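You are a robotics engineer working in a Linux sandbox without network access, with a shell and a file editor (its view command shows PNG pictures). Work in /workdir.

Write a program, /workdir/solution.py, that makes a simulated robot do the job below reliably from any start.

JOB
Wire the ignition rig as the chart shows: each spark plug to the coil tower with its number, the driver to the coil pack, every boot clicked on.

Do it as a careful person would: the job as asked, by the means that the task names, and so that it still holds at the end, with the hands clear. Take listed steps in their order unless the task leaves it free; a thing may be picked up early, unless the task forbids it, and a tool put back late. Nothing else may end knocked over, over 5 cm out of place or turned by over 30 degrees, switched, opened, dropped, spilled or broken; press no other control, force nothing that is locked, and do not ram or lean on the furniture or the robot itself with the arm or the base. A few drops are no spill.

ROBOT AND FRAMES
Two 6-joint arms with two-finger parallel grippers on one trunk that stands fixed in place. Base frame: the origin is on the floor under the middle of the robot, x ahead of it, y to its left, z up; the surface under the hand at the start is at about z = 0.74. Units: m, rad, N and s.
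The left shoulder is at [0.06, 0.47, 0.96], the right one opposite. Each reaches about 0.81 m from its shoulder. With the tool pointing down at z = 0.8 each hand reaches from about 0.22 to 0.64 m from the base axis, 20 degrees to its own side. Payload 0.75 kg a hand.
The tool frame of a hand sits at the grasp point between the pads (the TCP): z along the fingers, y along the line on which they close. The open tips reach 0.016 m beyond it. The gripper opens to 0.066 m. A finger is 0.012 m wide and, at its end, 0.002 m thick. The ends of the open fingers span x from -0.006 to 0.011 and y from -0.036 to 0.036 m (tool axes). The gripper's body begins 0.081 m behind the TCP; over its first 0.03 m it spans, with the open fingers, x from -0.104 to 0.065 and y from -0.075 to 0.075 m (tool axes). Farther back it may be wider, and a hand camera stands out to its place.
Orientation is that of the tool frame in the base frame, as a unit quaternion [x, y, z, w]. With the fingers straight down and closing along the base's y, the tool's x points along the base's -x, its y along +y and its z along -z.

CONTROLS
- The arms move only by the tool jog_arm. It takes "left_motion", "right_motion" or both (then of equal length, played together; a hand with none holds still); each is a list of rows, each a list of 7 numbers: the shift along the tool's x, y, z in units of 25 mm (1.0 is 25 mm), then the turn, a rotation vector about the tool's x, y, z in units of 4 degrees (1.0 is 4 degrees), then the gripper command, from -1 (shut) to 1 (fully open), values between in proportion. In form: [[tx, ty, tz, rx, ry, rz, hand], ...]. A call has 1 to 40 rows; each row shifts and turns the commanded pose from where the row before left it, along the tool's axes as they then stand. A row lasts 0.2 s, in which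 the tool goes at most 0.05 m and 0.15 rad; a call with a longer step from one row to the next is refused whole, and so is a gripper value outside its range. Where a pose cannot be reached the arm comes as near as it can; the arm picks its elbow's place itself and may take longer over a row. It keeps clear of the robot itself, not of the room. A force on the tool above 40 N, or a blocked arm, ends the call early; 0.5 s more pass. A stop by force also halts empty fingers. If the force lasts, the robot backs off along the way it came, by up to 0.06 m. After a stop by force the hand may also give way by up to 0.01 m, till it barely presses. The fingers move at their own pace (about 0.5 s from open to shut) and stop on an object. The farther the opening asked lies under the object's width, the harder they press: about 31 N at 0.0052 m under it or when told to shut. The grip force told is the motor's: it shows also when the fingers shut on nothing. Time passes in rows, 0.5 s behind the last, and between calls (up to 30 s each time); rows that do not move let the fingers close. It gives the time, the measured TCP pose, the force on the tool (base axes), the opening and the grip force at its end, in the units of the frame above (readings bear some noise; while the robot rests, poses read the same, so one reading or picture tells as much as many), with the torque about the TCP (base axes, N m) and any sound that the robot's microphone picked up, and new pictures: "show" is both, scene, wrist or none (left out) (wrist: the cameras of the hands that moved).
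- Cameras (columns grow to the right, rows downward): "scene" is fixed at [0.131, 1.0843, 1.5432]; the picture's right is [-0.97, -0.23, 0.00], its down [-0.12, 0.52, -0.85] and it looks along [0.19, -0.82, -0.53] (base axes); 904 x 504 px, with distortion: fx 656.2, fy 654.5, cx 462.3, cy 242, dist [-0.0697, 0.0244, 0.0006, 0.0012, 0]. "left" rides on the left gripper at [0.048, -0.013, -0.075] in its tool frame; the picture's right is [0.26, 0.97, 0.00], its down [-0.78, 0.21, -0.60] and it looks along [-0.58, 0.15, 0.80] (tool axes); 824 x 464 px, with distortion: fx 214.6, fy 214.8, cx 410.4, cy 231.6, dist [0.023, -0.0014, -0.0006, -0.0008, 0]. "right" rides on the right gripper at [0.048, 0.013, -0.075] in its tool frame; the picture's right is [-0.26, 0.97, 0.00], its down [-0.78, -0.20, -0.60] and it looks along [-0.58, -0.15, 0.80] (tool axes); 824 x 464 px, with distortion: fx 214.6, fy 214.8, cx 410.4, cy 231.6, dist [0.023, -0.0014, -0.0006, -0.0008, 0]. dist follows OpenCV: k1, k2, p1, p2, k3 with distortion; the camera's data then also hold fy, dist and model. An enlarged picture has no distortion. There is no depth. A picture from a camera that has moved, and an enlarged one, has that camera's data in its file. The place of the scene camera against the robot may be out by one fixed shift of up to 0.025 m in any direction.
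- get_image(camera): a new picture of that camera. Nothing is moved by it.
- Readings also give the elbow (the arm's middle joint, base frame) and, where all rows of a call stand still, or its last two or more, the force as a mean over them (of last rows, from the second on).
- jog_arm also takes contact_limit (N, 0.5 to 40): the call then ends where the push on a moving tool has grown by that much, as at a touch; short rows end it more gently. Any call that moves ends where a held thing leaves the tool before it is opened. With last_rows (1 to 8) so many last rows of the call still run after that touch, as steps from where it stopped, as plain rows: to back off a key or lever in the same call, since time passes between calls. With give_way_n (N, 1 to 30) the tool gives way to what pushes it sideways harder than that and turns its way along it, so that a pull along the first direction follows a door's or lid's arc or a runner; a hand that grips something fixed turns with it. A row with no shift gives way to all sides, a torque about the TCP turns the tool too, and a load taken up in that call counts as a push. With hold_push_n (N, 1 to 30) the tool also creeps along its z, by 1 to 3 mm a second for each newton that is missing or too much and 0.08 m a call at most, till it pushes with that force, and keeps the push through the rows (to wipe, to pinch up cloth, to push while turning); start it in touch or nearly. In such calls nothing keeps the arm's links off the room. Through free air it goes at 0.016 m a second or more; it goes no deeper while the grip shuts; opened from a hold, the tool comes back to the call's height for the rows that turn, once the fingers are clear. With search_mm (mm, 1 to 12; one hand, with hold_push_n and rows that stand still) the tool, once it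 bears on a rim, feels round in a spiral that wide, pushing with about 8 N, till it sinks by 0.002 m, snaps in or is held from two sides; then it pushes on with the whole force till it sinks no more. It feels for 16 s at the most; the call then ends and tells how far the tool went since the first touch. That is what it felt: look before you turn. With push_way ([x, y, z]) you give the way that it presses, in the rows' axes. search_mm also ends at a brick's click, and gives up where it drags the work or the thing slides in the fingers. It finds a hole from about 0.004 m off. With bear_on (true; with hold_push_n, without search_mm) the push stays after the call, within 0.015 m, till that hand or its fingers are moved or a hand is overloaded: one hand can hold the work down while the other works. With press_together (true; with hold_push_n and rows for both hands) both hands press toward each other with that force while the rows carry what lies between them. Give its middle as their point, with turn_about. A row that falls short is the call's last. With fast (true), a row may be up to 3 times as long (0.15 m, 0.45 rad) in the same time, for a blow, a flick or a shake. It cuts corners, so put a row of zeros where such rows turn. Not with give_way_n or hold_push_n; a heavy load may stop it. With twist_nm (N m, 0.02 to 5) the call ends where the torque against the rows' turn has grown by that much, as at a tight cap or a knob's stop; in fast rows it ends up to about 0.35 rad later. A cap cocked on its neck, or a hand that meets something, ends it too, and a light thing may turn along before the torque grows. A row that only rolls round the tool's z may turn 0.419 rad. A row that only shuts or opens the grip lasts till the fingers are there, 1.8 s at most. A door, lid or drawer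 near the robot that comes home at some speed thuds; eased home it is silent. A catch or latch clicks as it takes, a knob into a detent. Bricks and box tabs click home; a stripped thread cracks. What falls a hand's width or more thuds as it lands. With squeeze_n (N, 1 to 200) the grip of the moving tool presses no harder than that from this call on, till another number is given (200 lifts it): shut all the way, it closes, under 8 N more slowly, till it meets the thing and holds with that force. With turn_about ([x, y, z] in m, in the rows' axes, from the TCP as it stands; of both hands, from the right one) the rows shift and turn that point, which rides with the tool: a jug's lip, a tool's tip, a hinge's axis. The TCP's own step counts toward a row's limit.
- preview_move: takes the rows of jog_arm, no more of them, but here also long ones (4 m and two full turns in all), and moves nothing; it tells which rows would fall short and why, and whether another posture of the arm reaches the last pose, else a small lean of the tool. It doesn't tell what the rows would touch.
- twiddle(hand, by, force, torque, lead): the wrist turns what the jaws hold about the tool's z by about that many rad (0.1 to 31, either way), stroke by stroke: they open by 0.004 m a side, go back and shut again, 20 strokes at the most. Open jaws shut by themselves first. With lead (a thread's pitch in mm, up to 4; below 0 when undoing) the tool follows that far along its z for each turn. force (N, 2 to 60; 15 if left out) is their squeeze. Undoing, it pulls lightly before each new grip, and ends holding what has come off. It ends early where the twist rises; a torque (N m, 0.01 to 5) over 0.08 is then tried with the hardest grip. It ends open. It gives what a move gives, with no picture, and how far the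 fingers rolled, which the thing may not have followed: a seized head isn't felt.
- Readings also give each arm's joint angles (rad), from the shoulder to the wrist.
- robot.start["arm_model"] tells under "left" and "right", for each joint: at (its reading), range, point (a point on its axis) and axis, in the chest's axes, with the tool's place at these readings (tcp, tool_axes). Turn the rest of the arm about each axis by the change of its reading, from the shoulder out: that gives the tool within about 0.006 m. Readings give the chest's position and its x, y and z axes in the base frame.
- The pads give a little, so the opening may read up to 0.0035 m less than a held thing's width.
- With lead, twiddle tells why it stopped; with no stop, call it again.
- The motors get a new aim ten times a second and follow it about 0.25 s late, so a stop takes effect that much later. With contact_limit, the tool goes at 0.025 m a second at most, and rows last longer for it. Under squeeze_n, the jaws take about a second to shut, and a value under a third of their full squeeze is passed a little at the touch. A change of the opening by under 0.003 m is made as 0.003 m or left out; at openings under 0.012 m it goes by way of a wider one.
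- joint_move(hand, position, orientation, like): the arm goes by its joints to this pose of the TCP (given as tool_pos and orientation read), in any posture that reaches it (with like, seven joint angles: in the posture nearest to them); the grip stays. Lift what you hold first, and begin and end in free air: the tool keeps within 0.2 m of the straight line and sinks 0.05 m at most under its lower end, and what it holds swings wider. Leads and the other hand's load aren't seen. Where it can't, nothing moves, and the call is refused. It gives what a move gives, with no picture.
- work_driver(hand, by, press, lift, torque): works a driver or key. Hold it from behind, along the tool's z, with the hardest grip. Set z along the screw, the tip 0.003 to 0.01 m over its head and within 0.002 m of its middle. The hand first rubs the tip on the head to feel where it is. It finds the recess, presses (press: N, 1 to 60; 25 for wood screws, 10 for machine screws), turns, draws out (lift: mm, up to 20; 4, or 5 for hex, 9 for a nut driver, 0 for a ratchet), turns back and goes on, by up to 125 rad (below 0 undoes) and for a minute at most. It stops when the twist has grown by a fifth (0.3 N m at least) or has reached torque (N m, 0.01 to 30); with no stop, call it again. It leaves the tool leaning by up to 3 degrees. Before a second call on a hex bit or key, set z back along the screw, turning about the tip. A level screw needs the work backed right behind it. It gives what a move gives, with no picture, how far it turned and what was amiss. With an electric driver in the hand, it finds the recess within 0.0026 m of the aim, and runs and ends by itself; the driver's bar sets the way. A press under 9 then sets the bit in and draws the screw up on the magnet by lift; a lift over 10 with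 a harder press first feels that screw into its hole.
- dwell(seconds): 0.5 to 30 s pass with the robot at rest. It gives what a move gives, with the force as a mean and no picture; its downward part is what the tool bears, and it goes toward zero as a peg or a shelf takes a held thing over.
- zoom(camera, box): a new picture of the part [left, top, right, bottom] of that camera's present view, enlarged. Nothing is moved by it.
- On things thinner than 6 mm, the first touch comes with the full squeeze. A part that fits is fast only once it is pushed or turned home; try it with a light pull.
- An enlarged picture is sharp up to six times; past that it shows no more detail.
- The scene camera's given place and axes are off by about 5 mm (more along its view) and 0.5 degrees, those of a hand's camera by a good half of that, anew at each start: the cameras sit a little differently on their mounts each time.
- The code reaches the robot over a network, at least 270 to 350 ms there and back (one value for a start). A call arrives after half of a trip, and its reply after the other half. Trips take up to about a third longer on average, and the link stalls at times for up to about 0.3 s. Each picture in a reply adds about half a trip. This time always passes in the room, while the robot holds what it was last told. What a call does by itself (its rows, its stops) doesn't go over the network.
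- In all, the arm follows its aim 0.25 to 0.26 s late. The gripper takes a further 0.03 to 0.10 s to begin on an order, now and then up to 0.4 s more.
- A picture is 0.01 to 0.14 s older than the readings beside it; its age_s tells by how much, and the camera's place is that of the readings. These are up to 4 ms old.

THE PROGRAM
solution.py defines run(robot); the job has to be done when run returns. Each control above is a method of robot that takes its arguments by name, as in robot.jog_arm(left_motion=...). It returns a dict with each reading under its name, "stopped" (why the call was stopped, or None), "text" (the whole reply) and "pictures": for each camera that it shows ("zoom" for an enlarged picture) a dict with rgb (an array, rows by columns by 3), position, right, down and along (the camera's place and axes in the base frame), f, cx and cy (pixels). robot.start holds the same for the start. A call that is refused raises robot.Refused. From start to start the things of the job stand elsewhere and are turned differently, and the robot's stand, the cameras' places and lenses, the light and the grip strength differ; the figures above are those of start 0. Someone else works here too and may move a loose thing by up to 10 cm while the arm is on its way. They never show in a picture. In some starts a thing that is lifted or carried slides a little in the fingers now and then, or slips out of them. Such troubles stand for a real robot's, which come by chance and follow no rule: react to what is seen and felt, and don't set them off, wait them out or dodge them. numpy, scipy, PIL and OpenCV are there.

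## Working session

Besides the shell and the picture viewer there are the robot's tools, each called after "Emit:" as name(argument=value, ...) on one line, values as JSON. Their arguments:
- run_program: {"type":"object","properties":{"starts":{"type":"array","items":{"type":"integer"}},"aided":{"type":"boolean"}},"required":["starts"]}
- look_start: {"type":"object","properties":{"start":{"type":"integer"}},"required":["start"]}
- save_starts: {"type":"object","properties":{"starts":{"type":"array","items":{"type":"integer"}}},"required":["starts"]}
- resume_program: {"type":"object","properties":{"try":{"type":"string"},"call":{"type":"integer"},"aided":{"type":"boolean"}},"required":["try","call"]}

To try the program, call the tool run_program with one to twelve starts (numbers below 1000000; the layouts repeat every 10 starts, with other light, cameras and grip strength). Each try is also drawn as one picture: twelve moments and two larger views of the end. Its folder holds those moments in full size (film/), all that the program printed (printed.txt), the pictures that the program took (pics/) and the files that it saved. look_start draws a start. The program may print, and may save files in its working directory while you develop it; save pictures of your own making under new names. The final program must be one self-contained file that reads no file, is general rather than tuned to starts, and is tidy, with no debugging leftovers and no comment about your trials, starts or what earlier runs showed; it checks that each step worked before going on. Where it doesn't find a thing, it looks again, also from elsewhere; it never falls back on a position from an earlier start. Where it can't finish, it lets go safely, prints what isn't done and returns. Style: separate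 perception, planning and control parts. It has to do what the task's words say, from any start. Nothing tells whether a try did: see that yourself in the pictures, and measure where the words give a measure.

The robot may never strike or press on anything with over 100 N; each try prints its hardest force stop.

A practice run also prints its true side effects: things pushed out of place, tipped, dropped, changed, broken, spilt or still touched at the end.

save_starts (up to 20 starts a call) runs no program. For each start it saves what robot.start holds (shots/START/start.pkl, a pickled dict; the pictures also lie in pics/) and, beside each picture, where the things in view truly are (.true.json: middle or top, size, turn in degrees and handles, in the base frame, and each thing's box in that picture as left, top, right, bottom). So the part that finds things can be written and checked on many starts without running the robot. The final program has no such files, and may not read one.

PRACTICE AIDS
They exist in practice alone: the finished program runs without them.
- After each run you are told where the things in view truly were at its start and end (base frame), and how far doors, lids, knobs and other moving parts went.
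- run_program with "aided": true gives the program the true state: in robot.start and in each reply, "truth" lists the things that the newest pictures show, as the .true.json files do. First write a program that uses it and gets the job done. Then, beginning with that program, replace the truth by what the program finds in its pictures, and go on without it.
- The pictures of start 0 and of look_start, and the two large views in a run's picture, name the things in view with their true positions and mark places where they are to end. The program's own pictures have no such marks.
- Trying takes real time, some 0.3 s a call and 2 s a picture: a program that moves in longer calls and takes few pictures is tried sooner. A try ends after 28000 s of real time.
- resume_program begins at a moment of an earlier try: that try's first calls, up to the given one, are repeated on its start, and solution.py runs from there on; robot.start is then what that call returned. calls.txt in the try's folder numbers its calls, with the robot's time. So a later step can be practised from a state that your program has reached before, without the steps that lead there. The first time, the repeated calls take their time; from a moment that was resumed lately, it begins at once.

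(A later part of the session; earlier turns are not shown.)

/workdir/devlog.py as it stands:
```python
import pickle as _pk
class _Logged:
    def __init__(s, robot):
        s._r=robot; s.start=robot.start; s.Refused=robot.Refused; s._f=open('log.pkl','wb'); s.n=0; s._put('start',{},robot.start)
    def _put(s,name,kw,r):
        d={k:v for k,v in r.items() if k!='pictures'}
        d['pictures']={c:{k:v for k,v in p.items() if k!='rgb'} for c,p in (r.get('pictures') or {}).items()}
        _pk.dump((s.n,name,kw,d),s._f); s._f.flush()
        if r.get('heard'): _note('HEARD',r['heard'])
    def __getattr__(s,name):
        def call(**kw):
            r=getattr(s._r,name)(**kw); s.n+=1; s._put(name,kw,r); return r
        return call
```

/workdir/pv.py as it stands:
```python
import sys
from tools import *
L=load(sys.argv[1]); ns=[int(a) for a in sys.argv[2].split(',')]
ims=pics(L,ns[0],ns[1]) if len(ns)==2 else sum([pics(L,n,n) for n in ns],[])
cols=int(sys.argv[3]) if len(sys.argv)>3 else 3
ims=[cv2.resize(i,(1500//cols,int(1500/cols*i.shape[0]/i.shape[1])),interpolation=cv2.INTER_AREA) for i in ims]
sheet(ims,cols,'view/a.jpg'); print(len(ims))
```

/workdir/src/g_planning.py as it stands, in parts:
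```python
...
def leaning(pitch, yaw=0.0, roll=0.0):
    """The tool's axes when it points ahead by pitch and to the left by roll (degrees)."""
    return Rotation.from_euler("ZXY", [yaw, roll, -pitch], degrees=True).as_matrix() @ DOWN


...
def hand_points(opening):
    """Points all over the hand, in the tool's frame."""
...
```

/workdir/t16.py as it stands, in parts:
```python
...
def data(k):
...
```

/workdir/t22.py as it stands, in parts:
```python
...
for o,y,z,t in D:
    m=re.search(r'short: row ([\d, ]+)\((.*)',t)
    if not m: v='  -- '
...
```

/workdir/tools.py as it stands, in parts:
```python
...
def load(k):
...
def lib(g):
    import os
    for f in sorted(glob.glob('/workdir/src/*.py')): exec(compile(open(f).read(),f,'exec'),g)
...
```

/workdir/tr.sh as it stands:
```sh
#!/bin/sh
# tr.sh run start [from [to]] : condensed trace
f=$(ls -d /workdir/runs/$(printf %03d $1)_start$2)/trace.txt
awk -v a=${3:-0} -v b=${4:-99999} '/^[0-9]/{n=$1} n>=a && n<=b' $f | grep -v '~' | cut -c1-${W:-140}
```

```bash
cd /workdir && cat > t23.py <<'E'
from tools import *
lib(globals()); import re
from scipy.optimize import differential_evolution as de
D=pickle.load(open('runs/012_start20/prev.pkl','rb')); data=[]; xs=np.linspace(0.31,0.162,38)
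for o,y,z,t in D:
    m=re.search(r'short: row ([\d, ]+)\((.*)',t)
    if t.startswith('REF'): continue
    if not m: data.append((o,y,z,.16)); continue
    bad={int(a) for a in m[1].replace(',',' ').split()}
    if 'body' in m[2] and min(bad)>3: data.append((o,y,z,xs[min(bad)-3]+.002))
print(len(data))
def model(data,op):
    W=np.array([hand_points(op)@leaning(*o).T+(0,y,z) for o,y,z,_ in data],np.float32); T=np.array([d[3] for d in data]); return W,T
mid=[d for d in data if d[1]>-.27]
for op in (.026,.066):
    W,T=model(mid,op)
    f=lambda x0,z0: np.where(W[...,2]<z0,x0-W[...,0],.16).max(1).clip(.16)-T
    b=min((np.abs(f(x0,z0)).mean(),x0,z0) for x0 in np.arange(.16,.2,.001) for z0 in np.arange(.82,.85,.001)); e=f(*b[1:]); print(op,b,np.percentile(e,[0,2,10,50,90,98,100])*1e3)
for i in np.argsort(e)[:10]: print(np.round(mid[i][0]),np.round(mid[i][1:],3)*1e3,round(e[i]*1e3))
ped=[d for d in data if d[1]<-.27]; W,T=model(ped,.066)
def g(p):
    e=np.where((W[...,2]<b[2])&(W[...,1]>-.6),b[1]-W[...,0],.16)
    for x,w,z in (p[:3],(p[3],p[4],1.0)): e=np.maximum(e,np.where((W[...,2]<z)&(np.abs(W[...,1]+.47)<w),x-W[...,0],.16))
    return e.max(1)-T
r=de(lambda p:(lambda e:np.where(e<0,-4*e,e).mean())(g(p)),[(.12,.19),(.04,.14),(.83,.93),(.08,.15),(.03,.1)],maxiter=25,popsize=8,seed=0,polish=False); print(r.x*1e3,np.percentile(g(r.x),[0,2,10,50,90,98,100])*1e3)
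E
python t23.py; python pv.py 10:25 29,30,32,33,140,141 3; W=110 ./tr.sh 10 25 27 66 | grep -v choose | head -20
```

```text
675
0.026 (np.float64(0.003245808538616148), np.float64(0.17700000000000002), np.float64(0.835)) [-24.    -7.89  -2.78   0.     7.63  18.13  74.96]
0.066 (np.float64(0.0056019289787866584), np.float64(0.168), np.float64(0.835)) [-36.   -15.32 -10.27   0.     8.7   17.42  65.96]
[ 24. -89.  -6.] [-91. 850. 196.] -36
[ -5. -47. -25.] [-60. 854. 184.] -24
[-32. -61. -29.] [-23. 848. 184.] -24
[ 9. 20. 16.] [-62. 849. 192.] -23
[   3. -179.    6.] [-73. 751. 212.] -18
[   7. -179.   14.] [-189.  746.  208.] -16
[ 23. 155.  18.] [-185.  854.  180.] -15
[  9. 112.   5.] [-240.  754.  244.] -15
[-31. 107.  10.] [-228.  746.  260.] -13
[ -6. -98.  22.] [-180.  784.  284.] -12
[172.47  82.94 872.91 135.69  50.45] [-40.   -17.05  -6.54   4.59  20.22  50.93  66.06]
3
28  sight_rig -> True [-0.5  0.3 -0.2 -1.1 -1.9 -0.5] 10
29  begin_plug_lead [[0 4] [1 7] [2 6] [3 5]]
35   survey -> 
          <b [-40.5 355.3 -40.8] [ 8 57  0] 0.98> None
          <b [-216.4  317.5  -40.8] [ 3 57  0] 0.95> None
          <b [-160.9  298.   -40.8] [ 2 57  0] 0.94> None
          <b [-197.6  206.2  -40.8] [-2 57  0] 0.83> None
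          <y [-43.9  90.3 -38.7] [-1 57  0] 0.97> None
          <b [-244.1 -186.4  -40.8] [-32 -47   0] 0.86> None
          <b [-242.8 -273.5  -40.8] [ -3 -57   0] 0.88> None
          <b [ -65.7 -278.9  -40.7] [ 22 -53   0] 0.89> None
          <y [ -34.  -281.5  -38.7] [  1 -57   0] 0.89> None
          <b [-177.2 -384.9  -40.8] [  2 -57   0] 0.95> None
35   take left <b [-197.6  206.2  -40.8] [-2 57  0] 0.83>
35    grasp left <b [-197.6  206.2  -40.8] [-2 57  0] 0.83> .. [] 0.0220
37     look_at_boot -> [<b [-196.7  207.   -41.3] [-2 57  0] 0.96> ]
40     look_at_boot -> [<b [-196.5  206.8  -41.3] [-2 57 -1] 0.97> ]
44    grasp -> True
45    feel_and_see_held -> True <b [-12.7  -0.   17.7] [-50   1  29] 0.87> w=0.0178
45   take_other_end left
```

View /workdir/view/a.jpg

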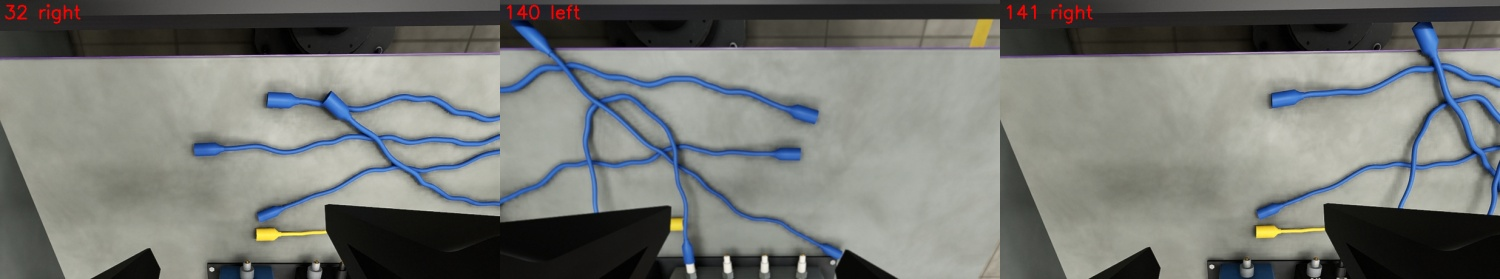

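```bash
cd /workdir && cat > t26.py <<'E'
from tools import *
D=pickle.load(open('lag.pkl','rb'))
np.set_printoptions(formatter={'float':lambda v:f'{v:4.0f}'})
for (s,h),d in D.items():
    if (s,h) in((20,'right'),(24,'right'),(25,'right')): d=d[d[:,0]<130]
    push={int(l.split()[0]) for l in open(f'runs/010_start{s}/trace.txt') if '~' in l}
    f=np.array([r for r in d if not any(int(r[0])-k in push for k in range(3))]); lag=f[:,7:13]*1e3
    p=np.array([r for r in d if int(r[0]) in push]).reshape(-1,19); e=p[:,13]-140*p[:,7]
    print(s,h[0],np.percentile(lag,1,axis=0),np.percentile(lag,99,axis=0),f'{np.abs(f[:,13]-140*f[:,7]).max():.1f} {e.min(initial=0):.1f} {e.max(initial=0):.1f}')
E
python t26.py; grep -h 'choose_grip' runs/010_start2[467]/trace.txt | grep -v 'G(30,-\?[08],' | awk '{print $4,$5}' | uniq | tr '\n' ' '
```

```text
20 l [  -6  -33  -24  -23  -15  -12] [  31   29   23    8   18   30] 4.7 -1.3 2.1
20 r [  -7  -25  -23  -16  -15  -12] [  10   19   15    8    8   14] 1.7 -0.5 1.5
22 l [  -7  -34  -23  -19   -9  -15] [  14   22   16    7   15   17] 2.3 -1.0 1.6
22 r [ -12  -35  -30  -34  -10  -18] [  11   26   14   10   17   18] 2.5 -0.9 2.3
23 l [  -8  -31  -23  -21  -21  -11] [  12   26   16    9   11   17] 1.9 -1.7 1.7
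23 r [ -10  -45  -28  -78  -18  -12] [  12   32   25   10   18   80] 2.6 -2.4 1.8
24 l [ -10  -35  -28  -21  -13   -6] [  13   20   17    3   14   18] 2.5 -0.5 1.0
24 r [  -8  -31  -19  -15  -18  -10] [   9   17   20    6   11   13] 2.3 0.0 0.0
25 l [  -8  -35  -30  -49  -11  -43] [  17   26   11   27   19   38] 2.5 -0.6 1.4
25 r [  -5  -30  -17  -21  -16   -6] [  10   19   15    0   11   11] 2.0 -0.7 1.3
26 l [ -10  -34  -22  -18  -14  -15] [   7   21   12    7   11   14] 2.3 -1.0 2.2
26 r [ -10  -36  -13  -39  -19   -7] [  13   20   20    3   11   27] 2.0 -1.5 1.8
27 l [  -8  -32  -19  -22  -13  -11] [  15   26   19    6   13   12] 2.1 -1.4 1.9
27 r [  -9  -36  -11  -35  -20   -8] [  13   28   20    3    9   22] 2.4 -1.0 2.2
29 l [  -9  -32  -22  -17  -15  -11] [  12   21   16    8   20   17] 1.9 -0.9 1.6
29 r [ -11  -38  -17  -29  -23  -14] [  10   26   28    8   11   19] 2.2 -1.5 2.3
[None inf] [G(0,-24,180,16,0) 2.0893] [G(0,-24,180,16,2) 2.0708] [G(24,8,0.0,16,0) 0.7805] [G(24,8,0.0,16,0) 0.6731] [G(30,22,0.0,16,0) 1.0264] [G(30,15,0.0,16,0) 0.7584] [G(30,15,0.0,16,0) 0.7611] [G(30,15,0.0,16,0) 0.7481] [G(30,15,0.0,16,0) 0.7357] [G(30,15,0.0,16,0) 0.7154] [G(30,15,0.0,16,0) 0.7134] [G(0,-12,180,16,0) 0.1936] [G(0,-12,180,16,0) 0.1954] [None inf] [G(0,-12,180,56,0) 1.4025] [G(35,12,0,34,0) 1.9611] [G(24,0,0.0,16,0) 0.3830] [G(24,0,0.0,16,0) 0.3716] [G(30,-15,0.0,16,0) 0.7942] [G(30,-15,0.0,16,2) 0.9496] [G(0,-12,180,16,0) 0.2576] [G(0,-12,180,16,0) 0.2862] 
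```

```bash
cd /workdir && ls && wc -l src/*.py devlog.py devtail.py && cat build.sh && cat src/a_geometry.py src/b_kinematics.py src/c_models.py
```

```text
build.sh
devlog.py
devtail.py
exp.py
exp11.py
exp5.py
exp7.py
exp8.py
lag.pkl
layouts.pkl
old5
old7
old8
pics
pv.py
runs
shots
solution.py
src
start0
t1.py
t10.py
t11.py
t12.py
t13.py
t14.py
t15.py
t16.py
t17.py
t18.py
t19.py
t2.py
t20.py
t21.py
t22.py
t23.py
t24.py
t25.py
t26.py
t27.py
t3.py
t4.py
t5.py
t6.py
t7.py
t8.py
t9.py
tools.py
tr.sh
view
   95 src/a_geometry.py
   62 src/b_kinematics.py
  149 src/c_models.py
  185 src/d_fitting.py
  142 src/e_calibration.py
  202 src/f_boots.py
  247 src/g_planning.py
  216 src/m_arm.py
   76 src/n_looking.py
  210 src/o_handling.py
  265 src/z_job.py
   13 devlog.py
   56 devtail.py
 1918 total
#!/bin/sh
# dev build (with tracing); "build.sh final" for the clean one
cd /workdir
if [ "$1" = final ]; then cat src/*.py > solution.py; else cat devlog.py src/*.py devtail.py > solution.py; echo "Job.MOST_SETBACKS=${1:-6}" >> solution.py; fi
python -c "import solution"
import contextlib
import functools
import itertools
from dataclasses import dataclass, replace

import cv2
import numpy as np
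from scipy.optimize import linear_sum_assignment
from scipy.spatial import cKDTree
from scipy.spatial.transform import Rotation

# ======================================================================================
# Geometry
# ======================================================================================

X, Y, Z = np.eye(3)


def unit(v):
    v = np.asarray(v, float)
    return v / np.maximum(np.linalg.norm(v, axis=-1, keepdims=True), 1e-12)


def norm(v):
    return np.linalg.norm(v, axis=-1)


def rot(vector):
    """Rotation matrix of a rotation vector."""
    return cv2.Rodrigues(np.asarray(vector, float))[0]


def rotvec(matrix):
    return Rotation.from_matrix(matrix).as_rotvec()


class Frame:
    """A rigid transform: rotation R and origin p."""

    def __init__(self, R=np.eye(3), p=(0.0, 0.0, 0.0)):
        self.R, self.p = np.array(R, float), np.array(p, float)

    def __matmul__(self, other):
        return Frame(self.R @ other.R, self.R @ other.p + self.p)

    def __call__(self, points):
        return np.asarray(points, float) @ self.R.T + self.p

    def inv(self):
        return Frame(self.R.T, -self.R.T @ self.p)

    def moved(self, shift=(0.0, 0.0, 0.0), turn=(0.0, 0.0, 0.0)):
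        """Shifted, and turned about its own origin, both in the outer axes."""
        return Frame(rot(turn) @ self.R, self.p + shift)

    def to(self, other):
        """The shift and turn (six numbers) with which moved() gives the other frame."""
        return np.r_[other.p - self.p, rotvec(other.R @ self.R.T)]


class View:
    """An undistorted picture with its pinhole data and the camera's frame."""

    def __init__(self, picture):
        self.rgb = np.ascontiguousarray(picture["rgb"])
        self.f, self.c = float(picture["f"]), np.array([picture["cx"], picture["cy"]], float)
        if picture.get("dist") is not None:
            lens = np.array([[self.f, 0, self.c[0]], [0, picture["fy"], self.c[1]], [0, 0, 1]])
            ideal = np.array([[self.f, 0, self.c[0]], [0, self.f, self.c[1]], [0, 0, 1]])
            self.rgb = cv2.undistort(self.rgb, lens, np.array(picture["dist"], float), None, ideal)
        axes = np.column_stack([picture[k] for k in ("right", "down", "along")])
        self.frame = Frame(Rotation.from_matrix(axes).as_matrix(), picture["position"])
        self.size = np.array(self.rgb.shape[1::-1])

    def pixels(self, local):
        """Pixels of points given in the camera's own frame."""
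        return self.c + self.f * local[..., :2] / np.maximum(local[..., 2:], 1e-3)

    def project(self, points):
        return self.pixels(self.frame.inv()(points))

    def scale(self, points):
        """Pixels per metre at these points."""
        return self.f / np.maximum(self.frame.inv()(points)[..., 2], 1e-3)

    def rays(self, pixels):
        flat = (np.asarray(pixels, float) - self.c) / self.f
        return unit(np.concatenate([flat, np.ones_like(flat[..., :1])], -1)) @ self.frame.R.T

    def on_level(self, pixels, z):
        rays = self.rays(pixels)
        return self.frame.p + rays * ((z - self.frame.p[2]) / np.minimum(rays[..., 2:], -1e-3))

    def inside(self, pixels, margin=0.0):
        return np.all((pixels >= margin) & (pixels <= self.size - 1 - margin), axis=-1)


class Kinematics:
    """One arm's six moving joints, from the robot's own arm model."""

    MOVING = [0, 1, 3, 4, 5, 6]

    def __init__(self, model, chest):
        take = lambda key: np.array(model[key], float)[self.MOVING]
        self.at, self.limits = take("at"), take("range")
        self.points, self.axes = chest(take("point")), unit(take("axis") @ chest.R.T)
        axes = Rotation.from_matrix(np.array(model["tool_axes"], float).T).as_matrix()
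        self.tool = chest @ Frame(axes, model["tcp"])
        self.upright = self.chain(np.zeros(6))

    def chain(self, q):
        """The tool's frame and each joint's point and axis."""
        frame, points, axes = Frame(), [], []
        for point, axis, angle in zip(self.points, self.axes, q - self.at):
            points.append(frame(point))
            axes.append(frame.R @ axis)
            turn = rot(axis * angle)
            frame = frame @ Frame(turn, point - turn @ point)
        return frame @ self.tool, np.array(points), np.array(axes)

    def forward(self, q):
        return self.chain(q)[0]

    def jacobian(self, q):
        tool, points, axes = self.chain(q)
        return tool, np.vstack([np.cross(axes, tool.p - points).T, axes.T])

    def inverse(self, goal, q):
        """Joint angles near q that put the tool at goal, or None."""
        for _ in range(40):
            tool, jacobian = self.jacobian(q)
            error = tool.to(goal)
            if norm(error) < 1e-6:
                return q
            step = np.linalg.solve(jacobian.T @ jacobian + 1e-6 * np.eye(6), jacobian.T @ error)
            q = q + step * min(1.0, 0.4 / np.abs(step).max())
        return None

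    def usual_posture(self, goal):
        """Joint angles for a tool frame with the elbow up and the wrist bent down, or None."""
        tool, (_, shoulder, elbow, _, wrist, _), axes = self.upright
        upper, fore, out = elbow - shoulder, wrist - elbow, goal(tool.inv()(wrist)) - shoulder
        a, b, reach = norm(upper), norm(fore), norm(out)
        if not 0.1 < reach < a + b:
            return None
        waist, slope = np.arctan2(out[1], out[0]), np.arctan2(norm(out[:2]), out[2])
        lift = slope - np.arccos((a * a + reach ** 2 - b * b) / (2 * a * reach)) - np.arctan2(upper[0], upper[2])
        bend = slope + np.arccos((b * b + reach ** 2 - a * a) / (2 * b * reach)) - np.arctan2(fore[0], fore[2])
        rest = (rot(Z * waist) @ rot(Y * bend)).T @ goal.R @ tool.R.T
        senses = np.sign(axes @ (Y + Z))
        return senses * [waist, lift, bend - lift, np.arctan2(rest[1, 2], rest[0, 2]),
                         np.arccos(np.clip(rest[2, 2], -1, 1)), np.arctan2(rest[2, 1], -rest[2, 0])]

    def is_easy(self, q):
        """Within the joints' ranges, and with neither elbow nor wrist near straight."""
        margin = np.minimum(q - self.limits[:, 0], self.limits[:, 1] - q).min()
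        return margin > 0.04 and q[2] > 0.6 and q[4] > 0.2 and abs(q[3]) < 1.9


# ======================================================================================
# Shapes of the parts
# ======================================================================================
# The rig's frame has its origin at the tip of the leftmost coil tower, x along the posts
# into the rig, y to the left and z up. A boot's frame has its origin in the middle of
# the mouth and x pointing out of it.

POST_Y = np.array([0.31, 0.24, 0.17, 0.10, 0.0, -0.042, -0.084, -0.126, -0.174, -0.30])
PLUGS, TOWERS, COIL_IN, DRIVER = (0, 1, 2, 3), (4, 5, 6, 7), 8, 9
TIPS = np.outer(POST_Y, Y)
BRASS, BRASS_RADIUS = TIPS + 0.0015 * X, 0.003
STEM_LENGTH = 0.016
BENCH_Z, BENCH_FRONT = -0.050, -0.297
ENGINE_FACE, COIL_FACE, COIL_TOP = 0.0502, 0.0342, 0.038
SEAT_DEPTH = 0.0147
DRIVER_BOX = np.array([(0.034, -0.347, BENCH_Z), (0.125, -0.253, 0.040)])
RIG_BOXES = np.array([DRIVER_BOX,
                      [(0.0305, -0.38, BENCH_Z), (0.19, 0.39, -0.044)],    # base plate
                      [(COIL_FACE, -0.205, BENCH_Z), (0.12, 0.03, COIL_TOP)],
                      [(ENGINE_FACE, 0.055, BENCH_Z), (0.17, 0.355, 0.042)],
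                      [(0.066, 0.065, 0.042), (0.15, 0.345, 0.065)],       # engine cover
                      [(0.19, -0.8, BENCH_Z), (0.5, 0.8, 0.6)]])           # chart and back wall
LIGHT, DARK, BLUE, YELLOW = range(4)


@dataclass(frozen=True)
class LeadKind:
    name: str
    channel: int
    wire_radius: float
    wire_length: float
    profile: tuple  # a boot's (x, radius) at its tail, neck, shoulder and mouth

    @property
    def boot_radius(self):
        return self.profile[-1][1]

    @property
    def span(self):
        """From mouth to mouth when the lead lies straight."""
        return self.wire_length + 2 * BOOT_LENGTH


BOOT_LENGTH, BARREL_MIDDLE = 0.046, 0.0165
PLUG_LEAD = LeadKind("blue", BLUE, 0.0033, 0.50,
                     ((-0.0458, 0.0043), (-0.0406, 0.005), (-0.033, 0.00925), (0.0, 0.00925)))
DRIVER_LEAD = LeadKind("yellow", YELLOW, 0.0028, 0.28,
                       ((-0.046, 0.0035), (-0.041, 0.0042), (-0.033, 0.0113), (0.0, 0.0113)))


def kind_for(post):
    return DRIVER_LEAD if post in (COIL_IN, DRIVER) else PLUG_LEAD


def label_centre(post):
    return TIPS[post] + ((ENGINE_FACE, 0, 0.0266) if post in PLUGS else (COIL_FACE, 0, 0.0228))


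def top_label_centre(post):
    return TIPS[post] + (0.0528, 0, COIL_TOP)


def edge_rows(points, tangents, outward, channel):
    """Outline samples, a row each: point, tangent, way out of the bright side, channel."""
    points = np.atleast_2d(points)
    wide = lambda v: np.broadcast_to(v, points.shape)
    return np.c_[points, wide(tangents), wide(outward), np.full(len(points), channel)]


def straight_edge(start, end, outward, channel, count):
    start, end = np.asarray(start, float), np.asarray(end, float)
    share = (np.arange(count)[:, None] + 0.5) / count
    return edge_rows(start + share * (end - start), unit(end - start), outward, channel)


def rectangle_edges(centre, half_a, half_b, along_a=5, along_b=5):
    sides = [(half_a, half_b, along_b), (-half_a, half_b, along_b),
             (half_b, half_a, along_a), (-half_b, half_a, along_a)]
    return np.vstack([straight_edge(centre + out - run, centre + out + run, unit(out), LIGHT, count)
                      for out, run, count in sides])


def flank_edges(start, end, eye, channel, count):
    """The two outline lines of a cone about x between two (x, radius) pairs."""
    slope = (end[1] - start[1]) / (end[0] - start[0])
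    cosine = (start[1] + slope * (eye[0] - start[0])) / max(np.hypot(eye[1], eye[2]), 1e-9)
    if abs(cosine) > 0.98:
        return np.zeros((0, 10))
    rows = []
    for side in (1, -1):
        angle = np.arctan2(eye[2], eye[1]) + side * np.arccos(cosine)
        out = np.cos(angle) * Y + np.sin(angle) * Z
        rows.append(straight_edge(start[0] * X + start[1] * out, end[0] * X + end[1] * out,
                                  unit(out - slope * X), channel, count))
    return np.vstack(rows)


def flat_rig_edges():
    rows = [rectangle_edges(label_centre(p), 0.010 * Y, 0.010 * Z) for p in PLUGS]
    rows += [rectangle_edges(label_centre(p), 0.0092 * Y, 0.0083 * Z) for p in TOWERS]
    rows += [rectangle_edges(top_label_centre(p), 0.0114 * X, 0.0112 * Y) for p in TOWERS]
    for post, y, z in ((COIL_IN, 0.0069, 0.0227), (DRIVER, 0.0062, 0.0243)):  # the letters I
        rows.append(rectangle_edges(TIPS[post] + (COIL_FACE, y, z), 0.0014 * Y, 0.0066 * Z, 1, 4))
    for post, y, z, out in ((COIL_IN, 0.0031, 0.0227, Y), (COIL_IN, -0.0083, 0.0227, -Y),
                            (DRIVER, 0.0349, 0.0243, Y), (DRIVER, 0.0212, 0.0243, Y),
                            (DRIVER, -0.0104, 0.0243, Y), (DRIVER, -0.0231, 0.0243, Y)):
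        middle = TIPS[post] + (COIL_FACE, y, z)  # upright strokes of the other letters
        rows.append(straight_edge(middle - 0.006 * Z, middle + 0.006 * Z, out, LIGHT, 4))
    rows.append(straight_edge((0.0305, -0.37, BENCH_Z), (0.0305, 0.38, BENCH_Z), -X, DARK, 40))
    return np.vstack(rows)


FLAT_RIG_EDGES = flat_rig_edges()


def rig_outline(eye):
    rows = [FLAT_RIG_EDGES]
    for posts, parts in ((PLUGS, ((0.007, 0.014, 0.005), (0.017, 0.035, 0.007))),
                         ((COIL_IN, DRIVER), ((0.007, 0.014, 0.007), (0.017, 0.033, 0.013)))):
        for post, (near, far, radius) in itertools.product(posts, parts):
            flanks = flank_edges((near, radius), (far, radius), eye - TIPS[post], LIGHT,
                                 round((far - near) / 0.003))
            flanks[:, :3] += TIPS[post]
            rows.append(flanks)
    return np.vstack(rows)


def boot_outline(kind, eye):
    """The silhouette of a boot, without what its own wire covers, and the rim of its tail."""
    profile = np.array(kind.profile)
    rows = [flank_edges(a, b, eye, kind.channel, round(norm(b - a) / 0.0016))
            for a, b in zip(profile[:-1], profile[1:])]
    angles = np.linspace(0, 2 * np.pi, 48, endpoint=False)
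    out = np.outer(np.cos(angles), Y) + np.outer(np.sin(angles), Z)
    for (x, radius), way in ((profile[3], X), (profile[2], -X)):
        points, tangents = x * X + radius * out, np.cross(X, out)
        normals = unit(np.cross(tangents, points - eye))
        normals *= np.sign(np.sum(normals * (out + way), axis=1))[:, None]
        rows.append(edge_rows(points, tangents, normals, kind.channel)[normals @ way > 0])
    rows = np.vstack(rows)
    beside = rows[:, :3] + 0.0002 * rows[:, 6:9]
    ray = beside[:, None] + unit(beside - eye)[:, None] * np.linspace(-0.04, 0.04, 41)[:, None]
    radius = np.interp(ray[..., 0], profile[:, 0], profile[:, 1], left=kind.wire_radius, right=0.0)
    rim = edge_rows(profile[0, 0] * X + profile[0, 1] * out, np.cross(X, out), -out, kind.channel)
    to_eye = unit(eye - rim[:, :3])
    return np.vstack([rows[~(norm(ray[..., 1:]) < radius).any(axis=1)],
                      rim[(np.sum(to_eye * out, axis=1) > 0.2) & (to_eye[:, 0] < -0.3)][::2]])
```

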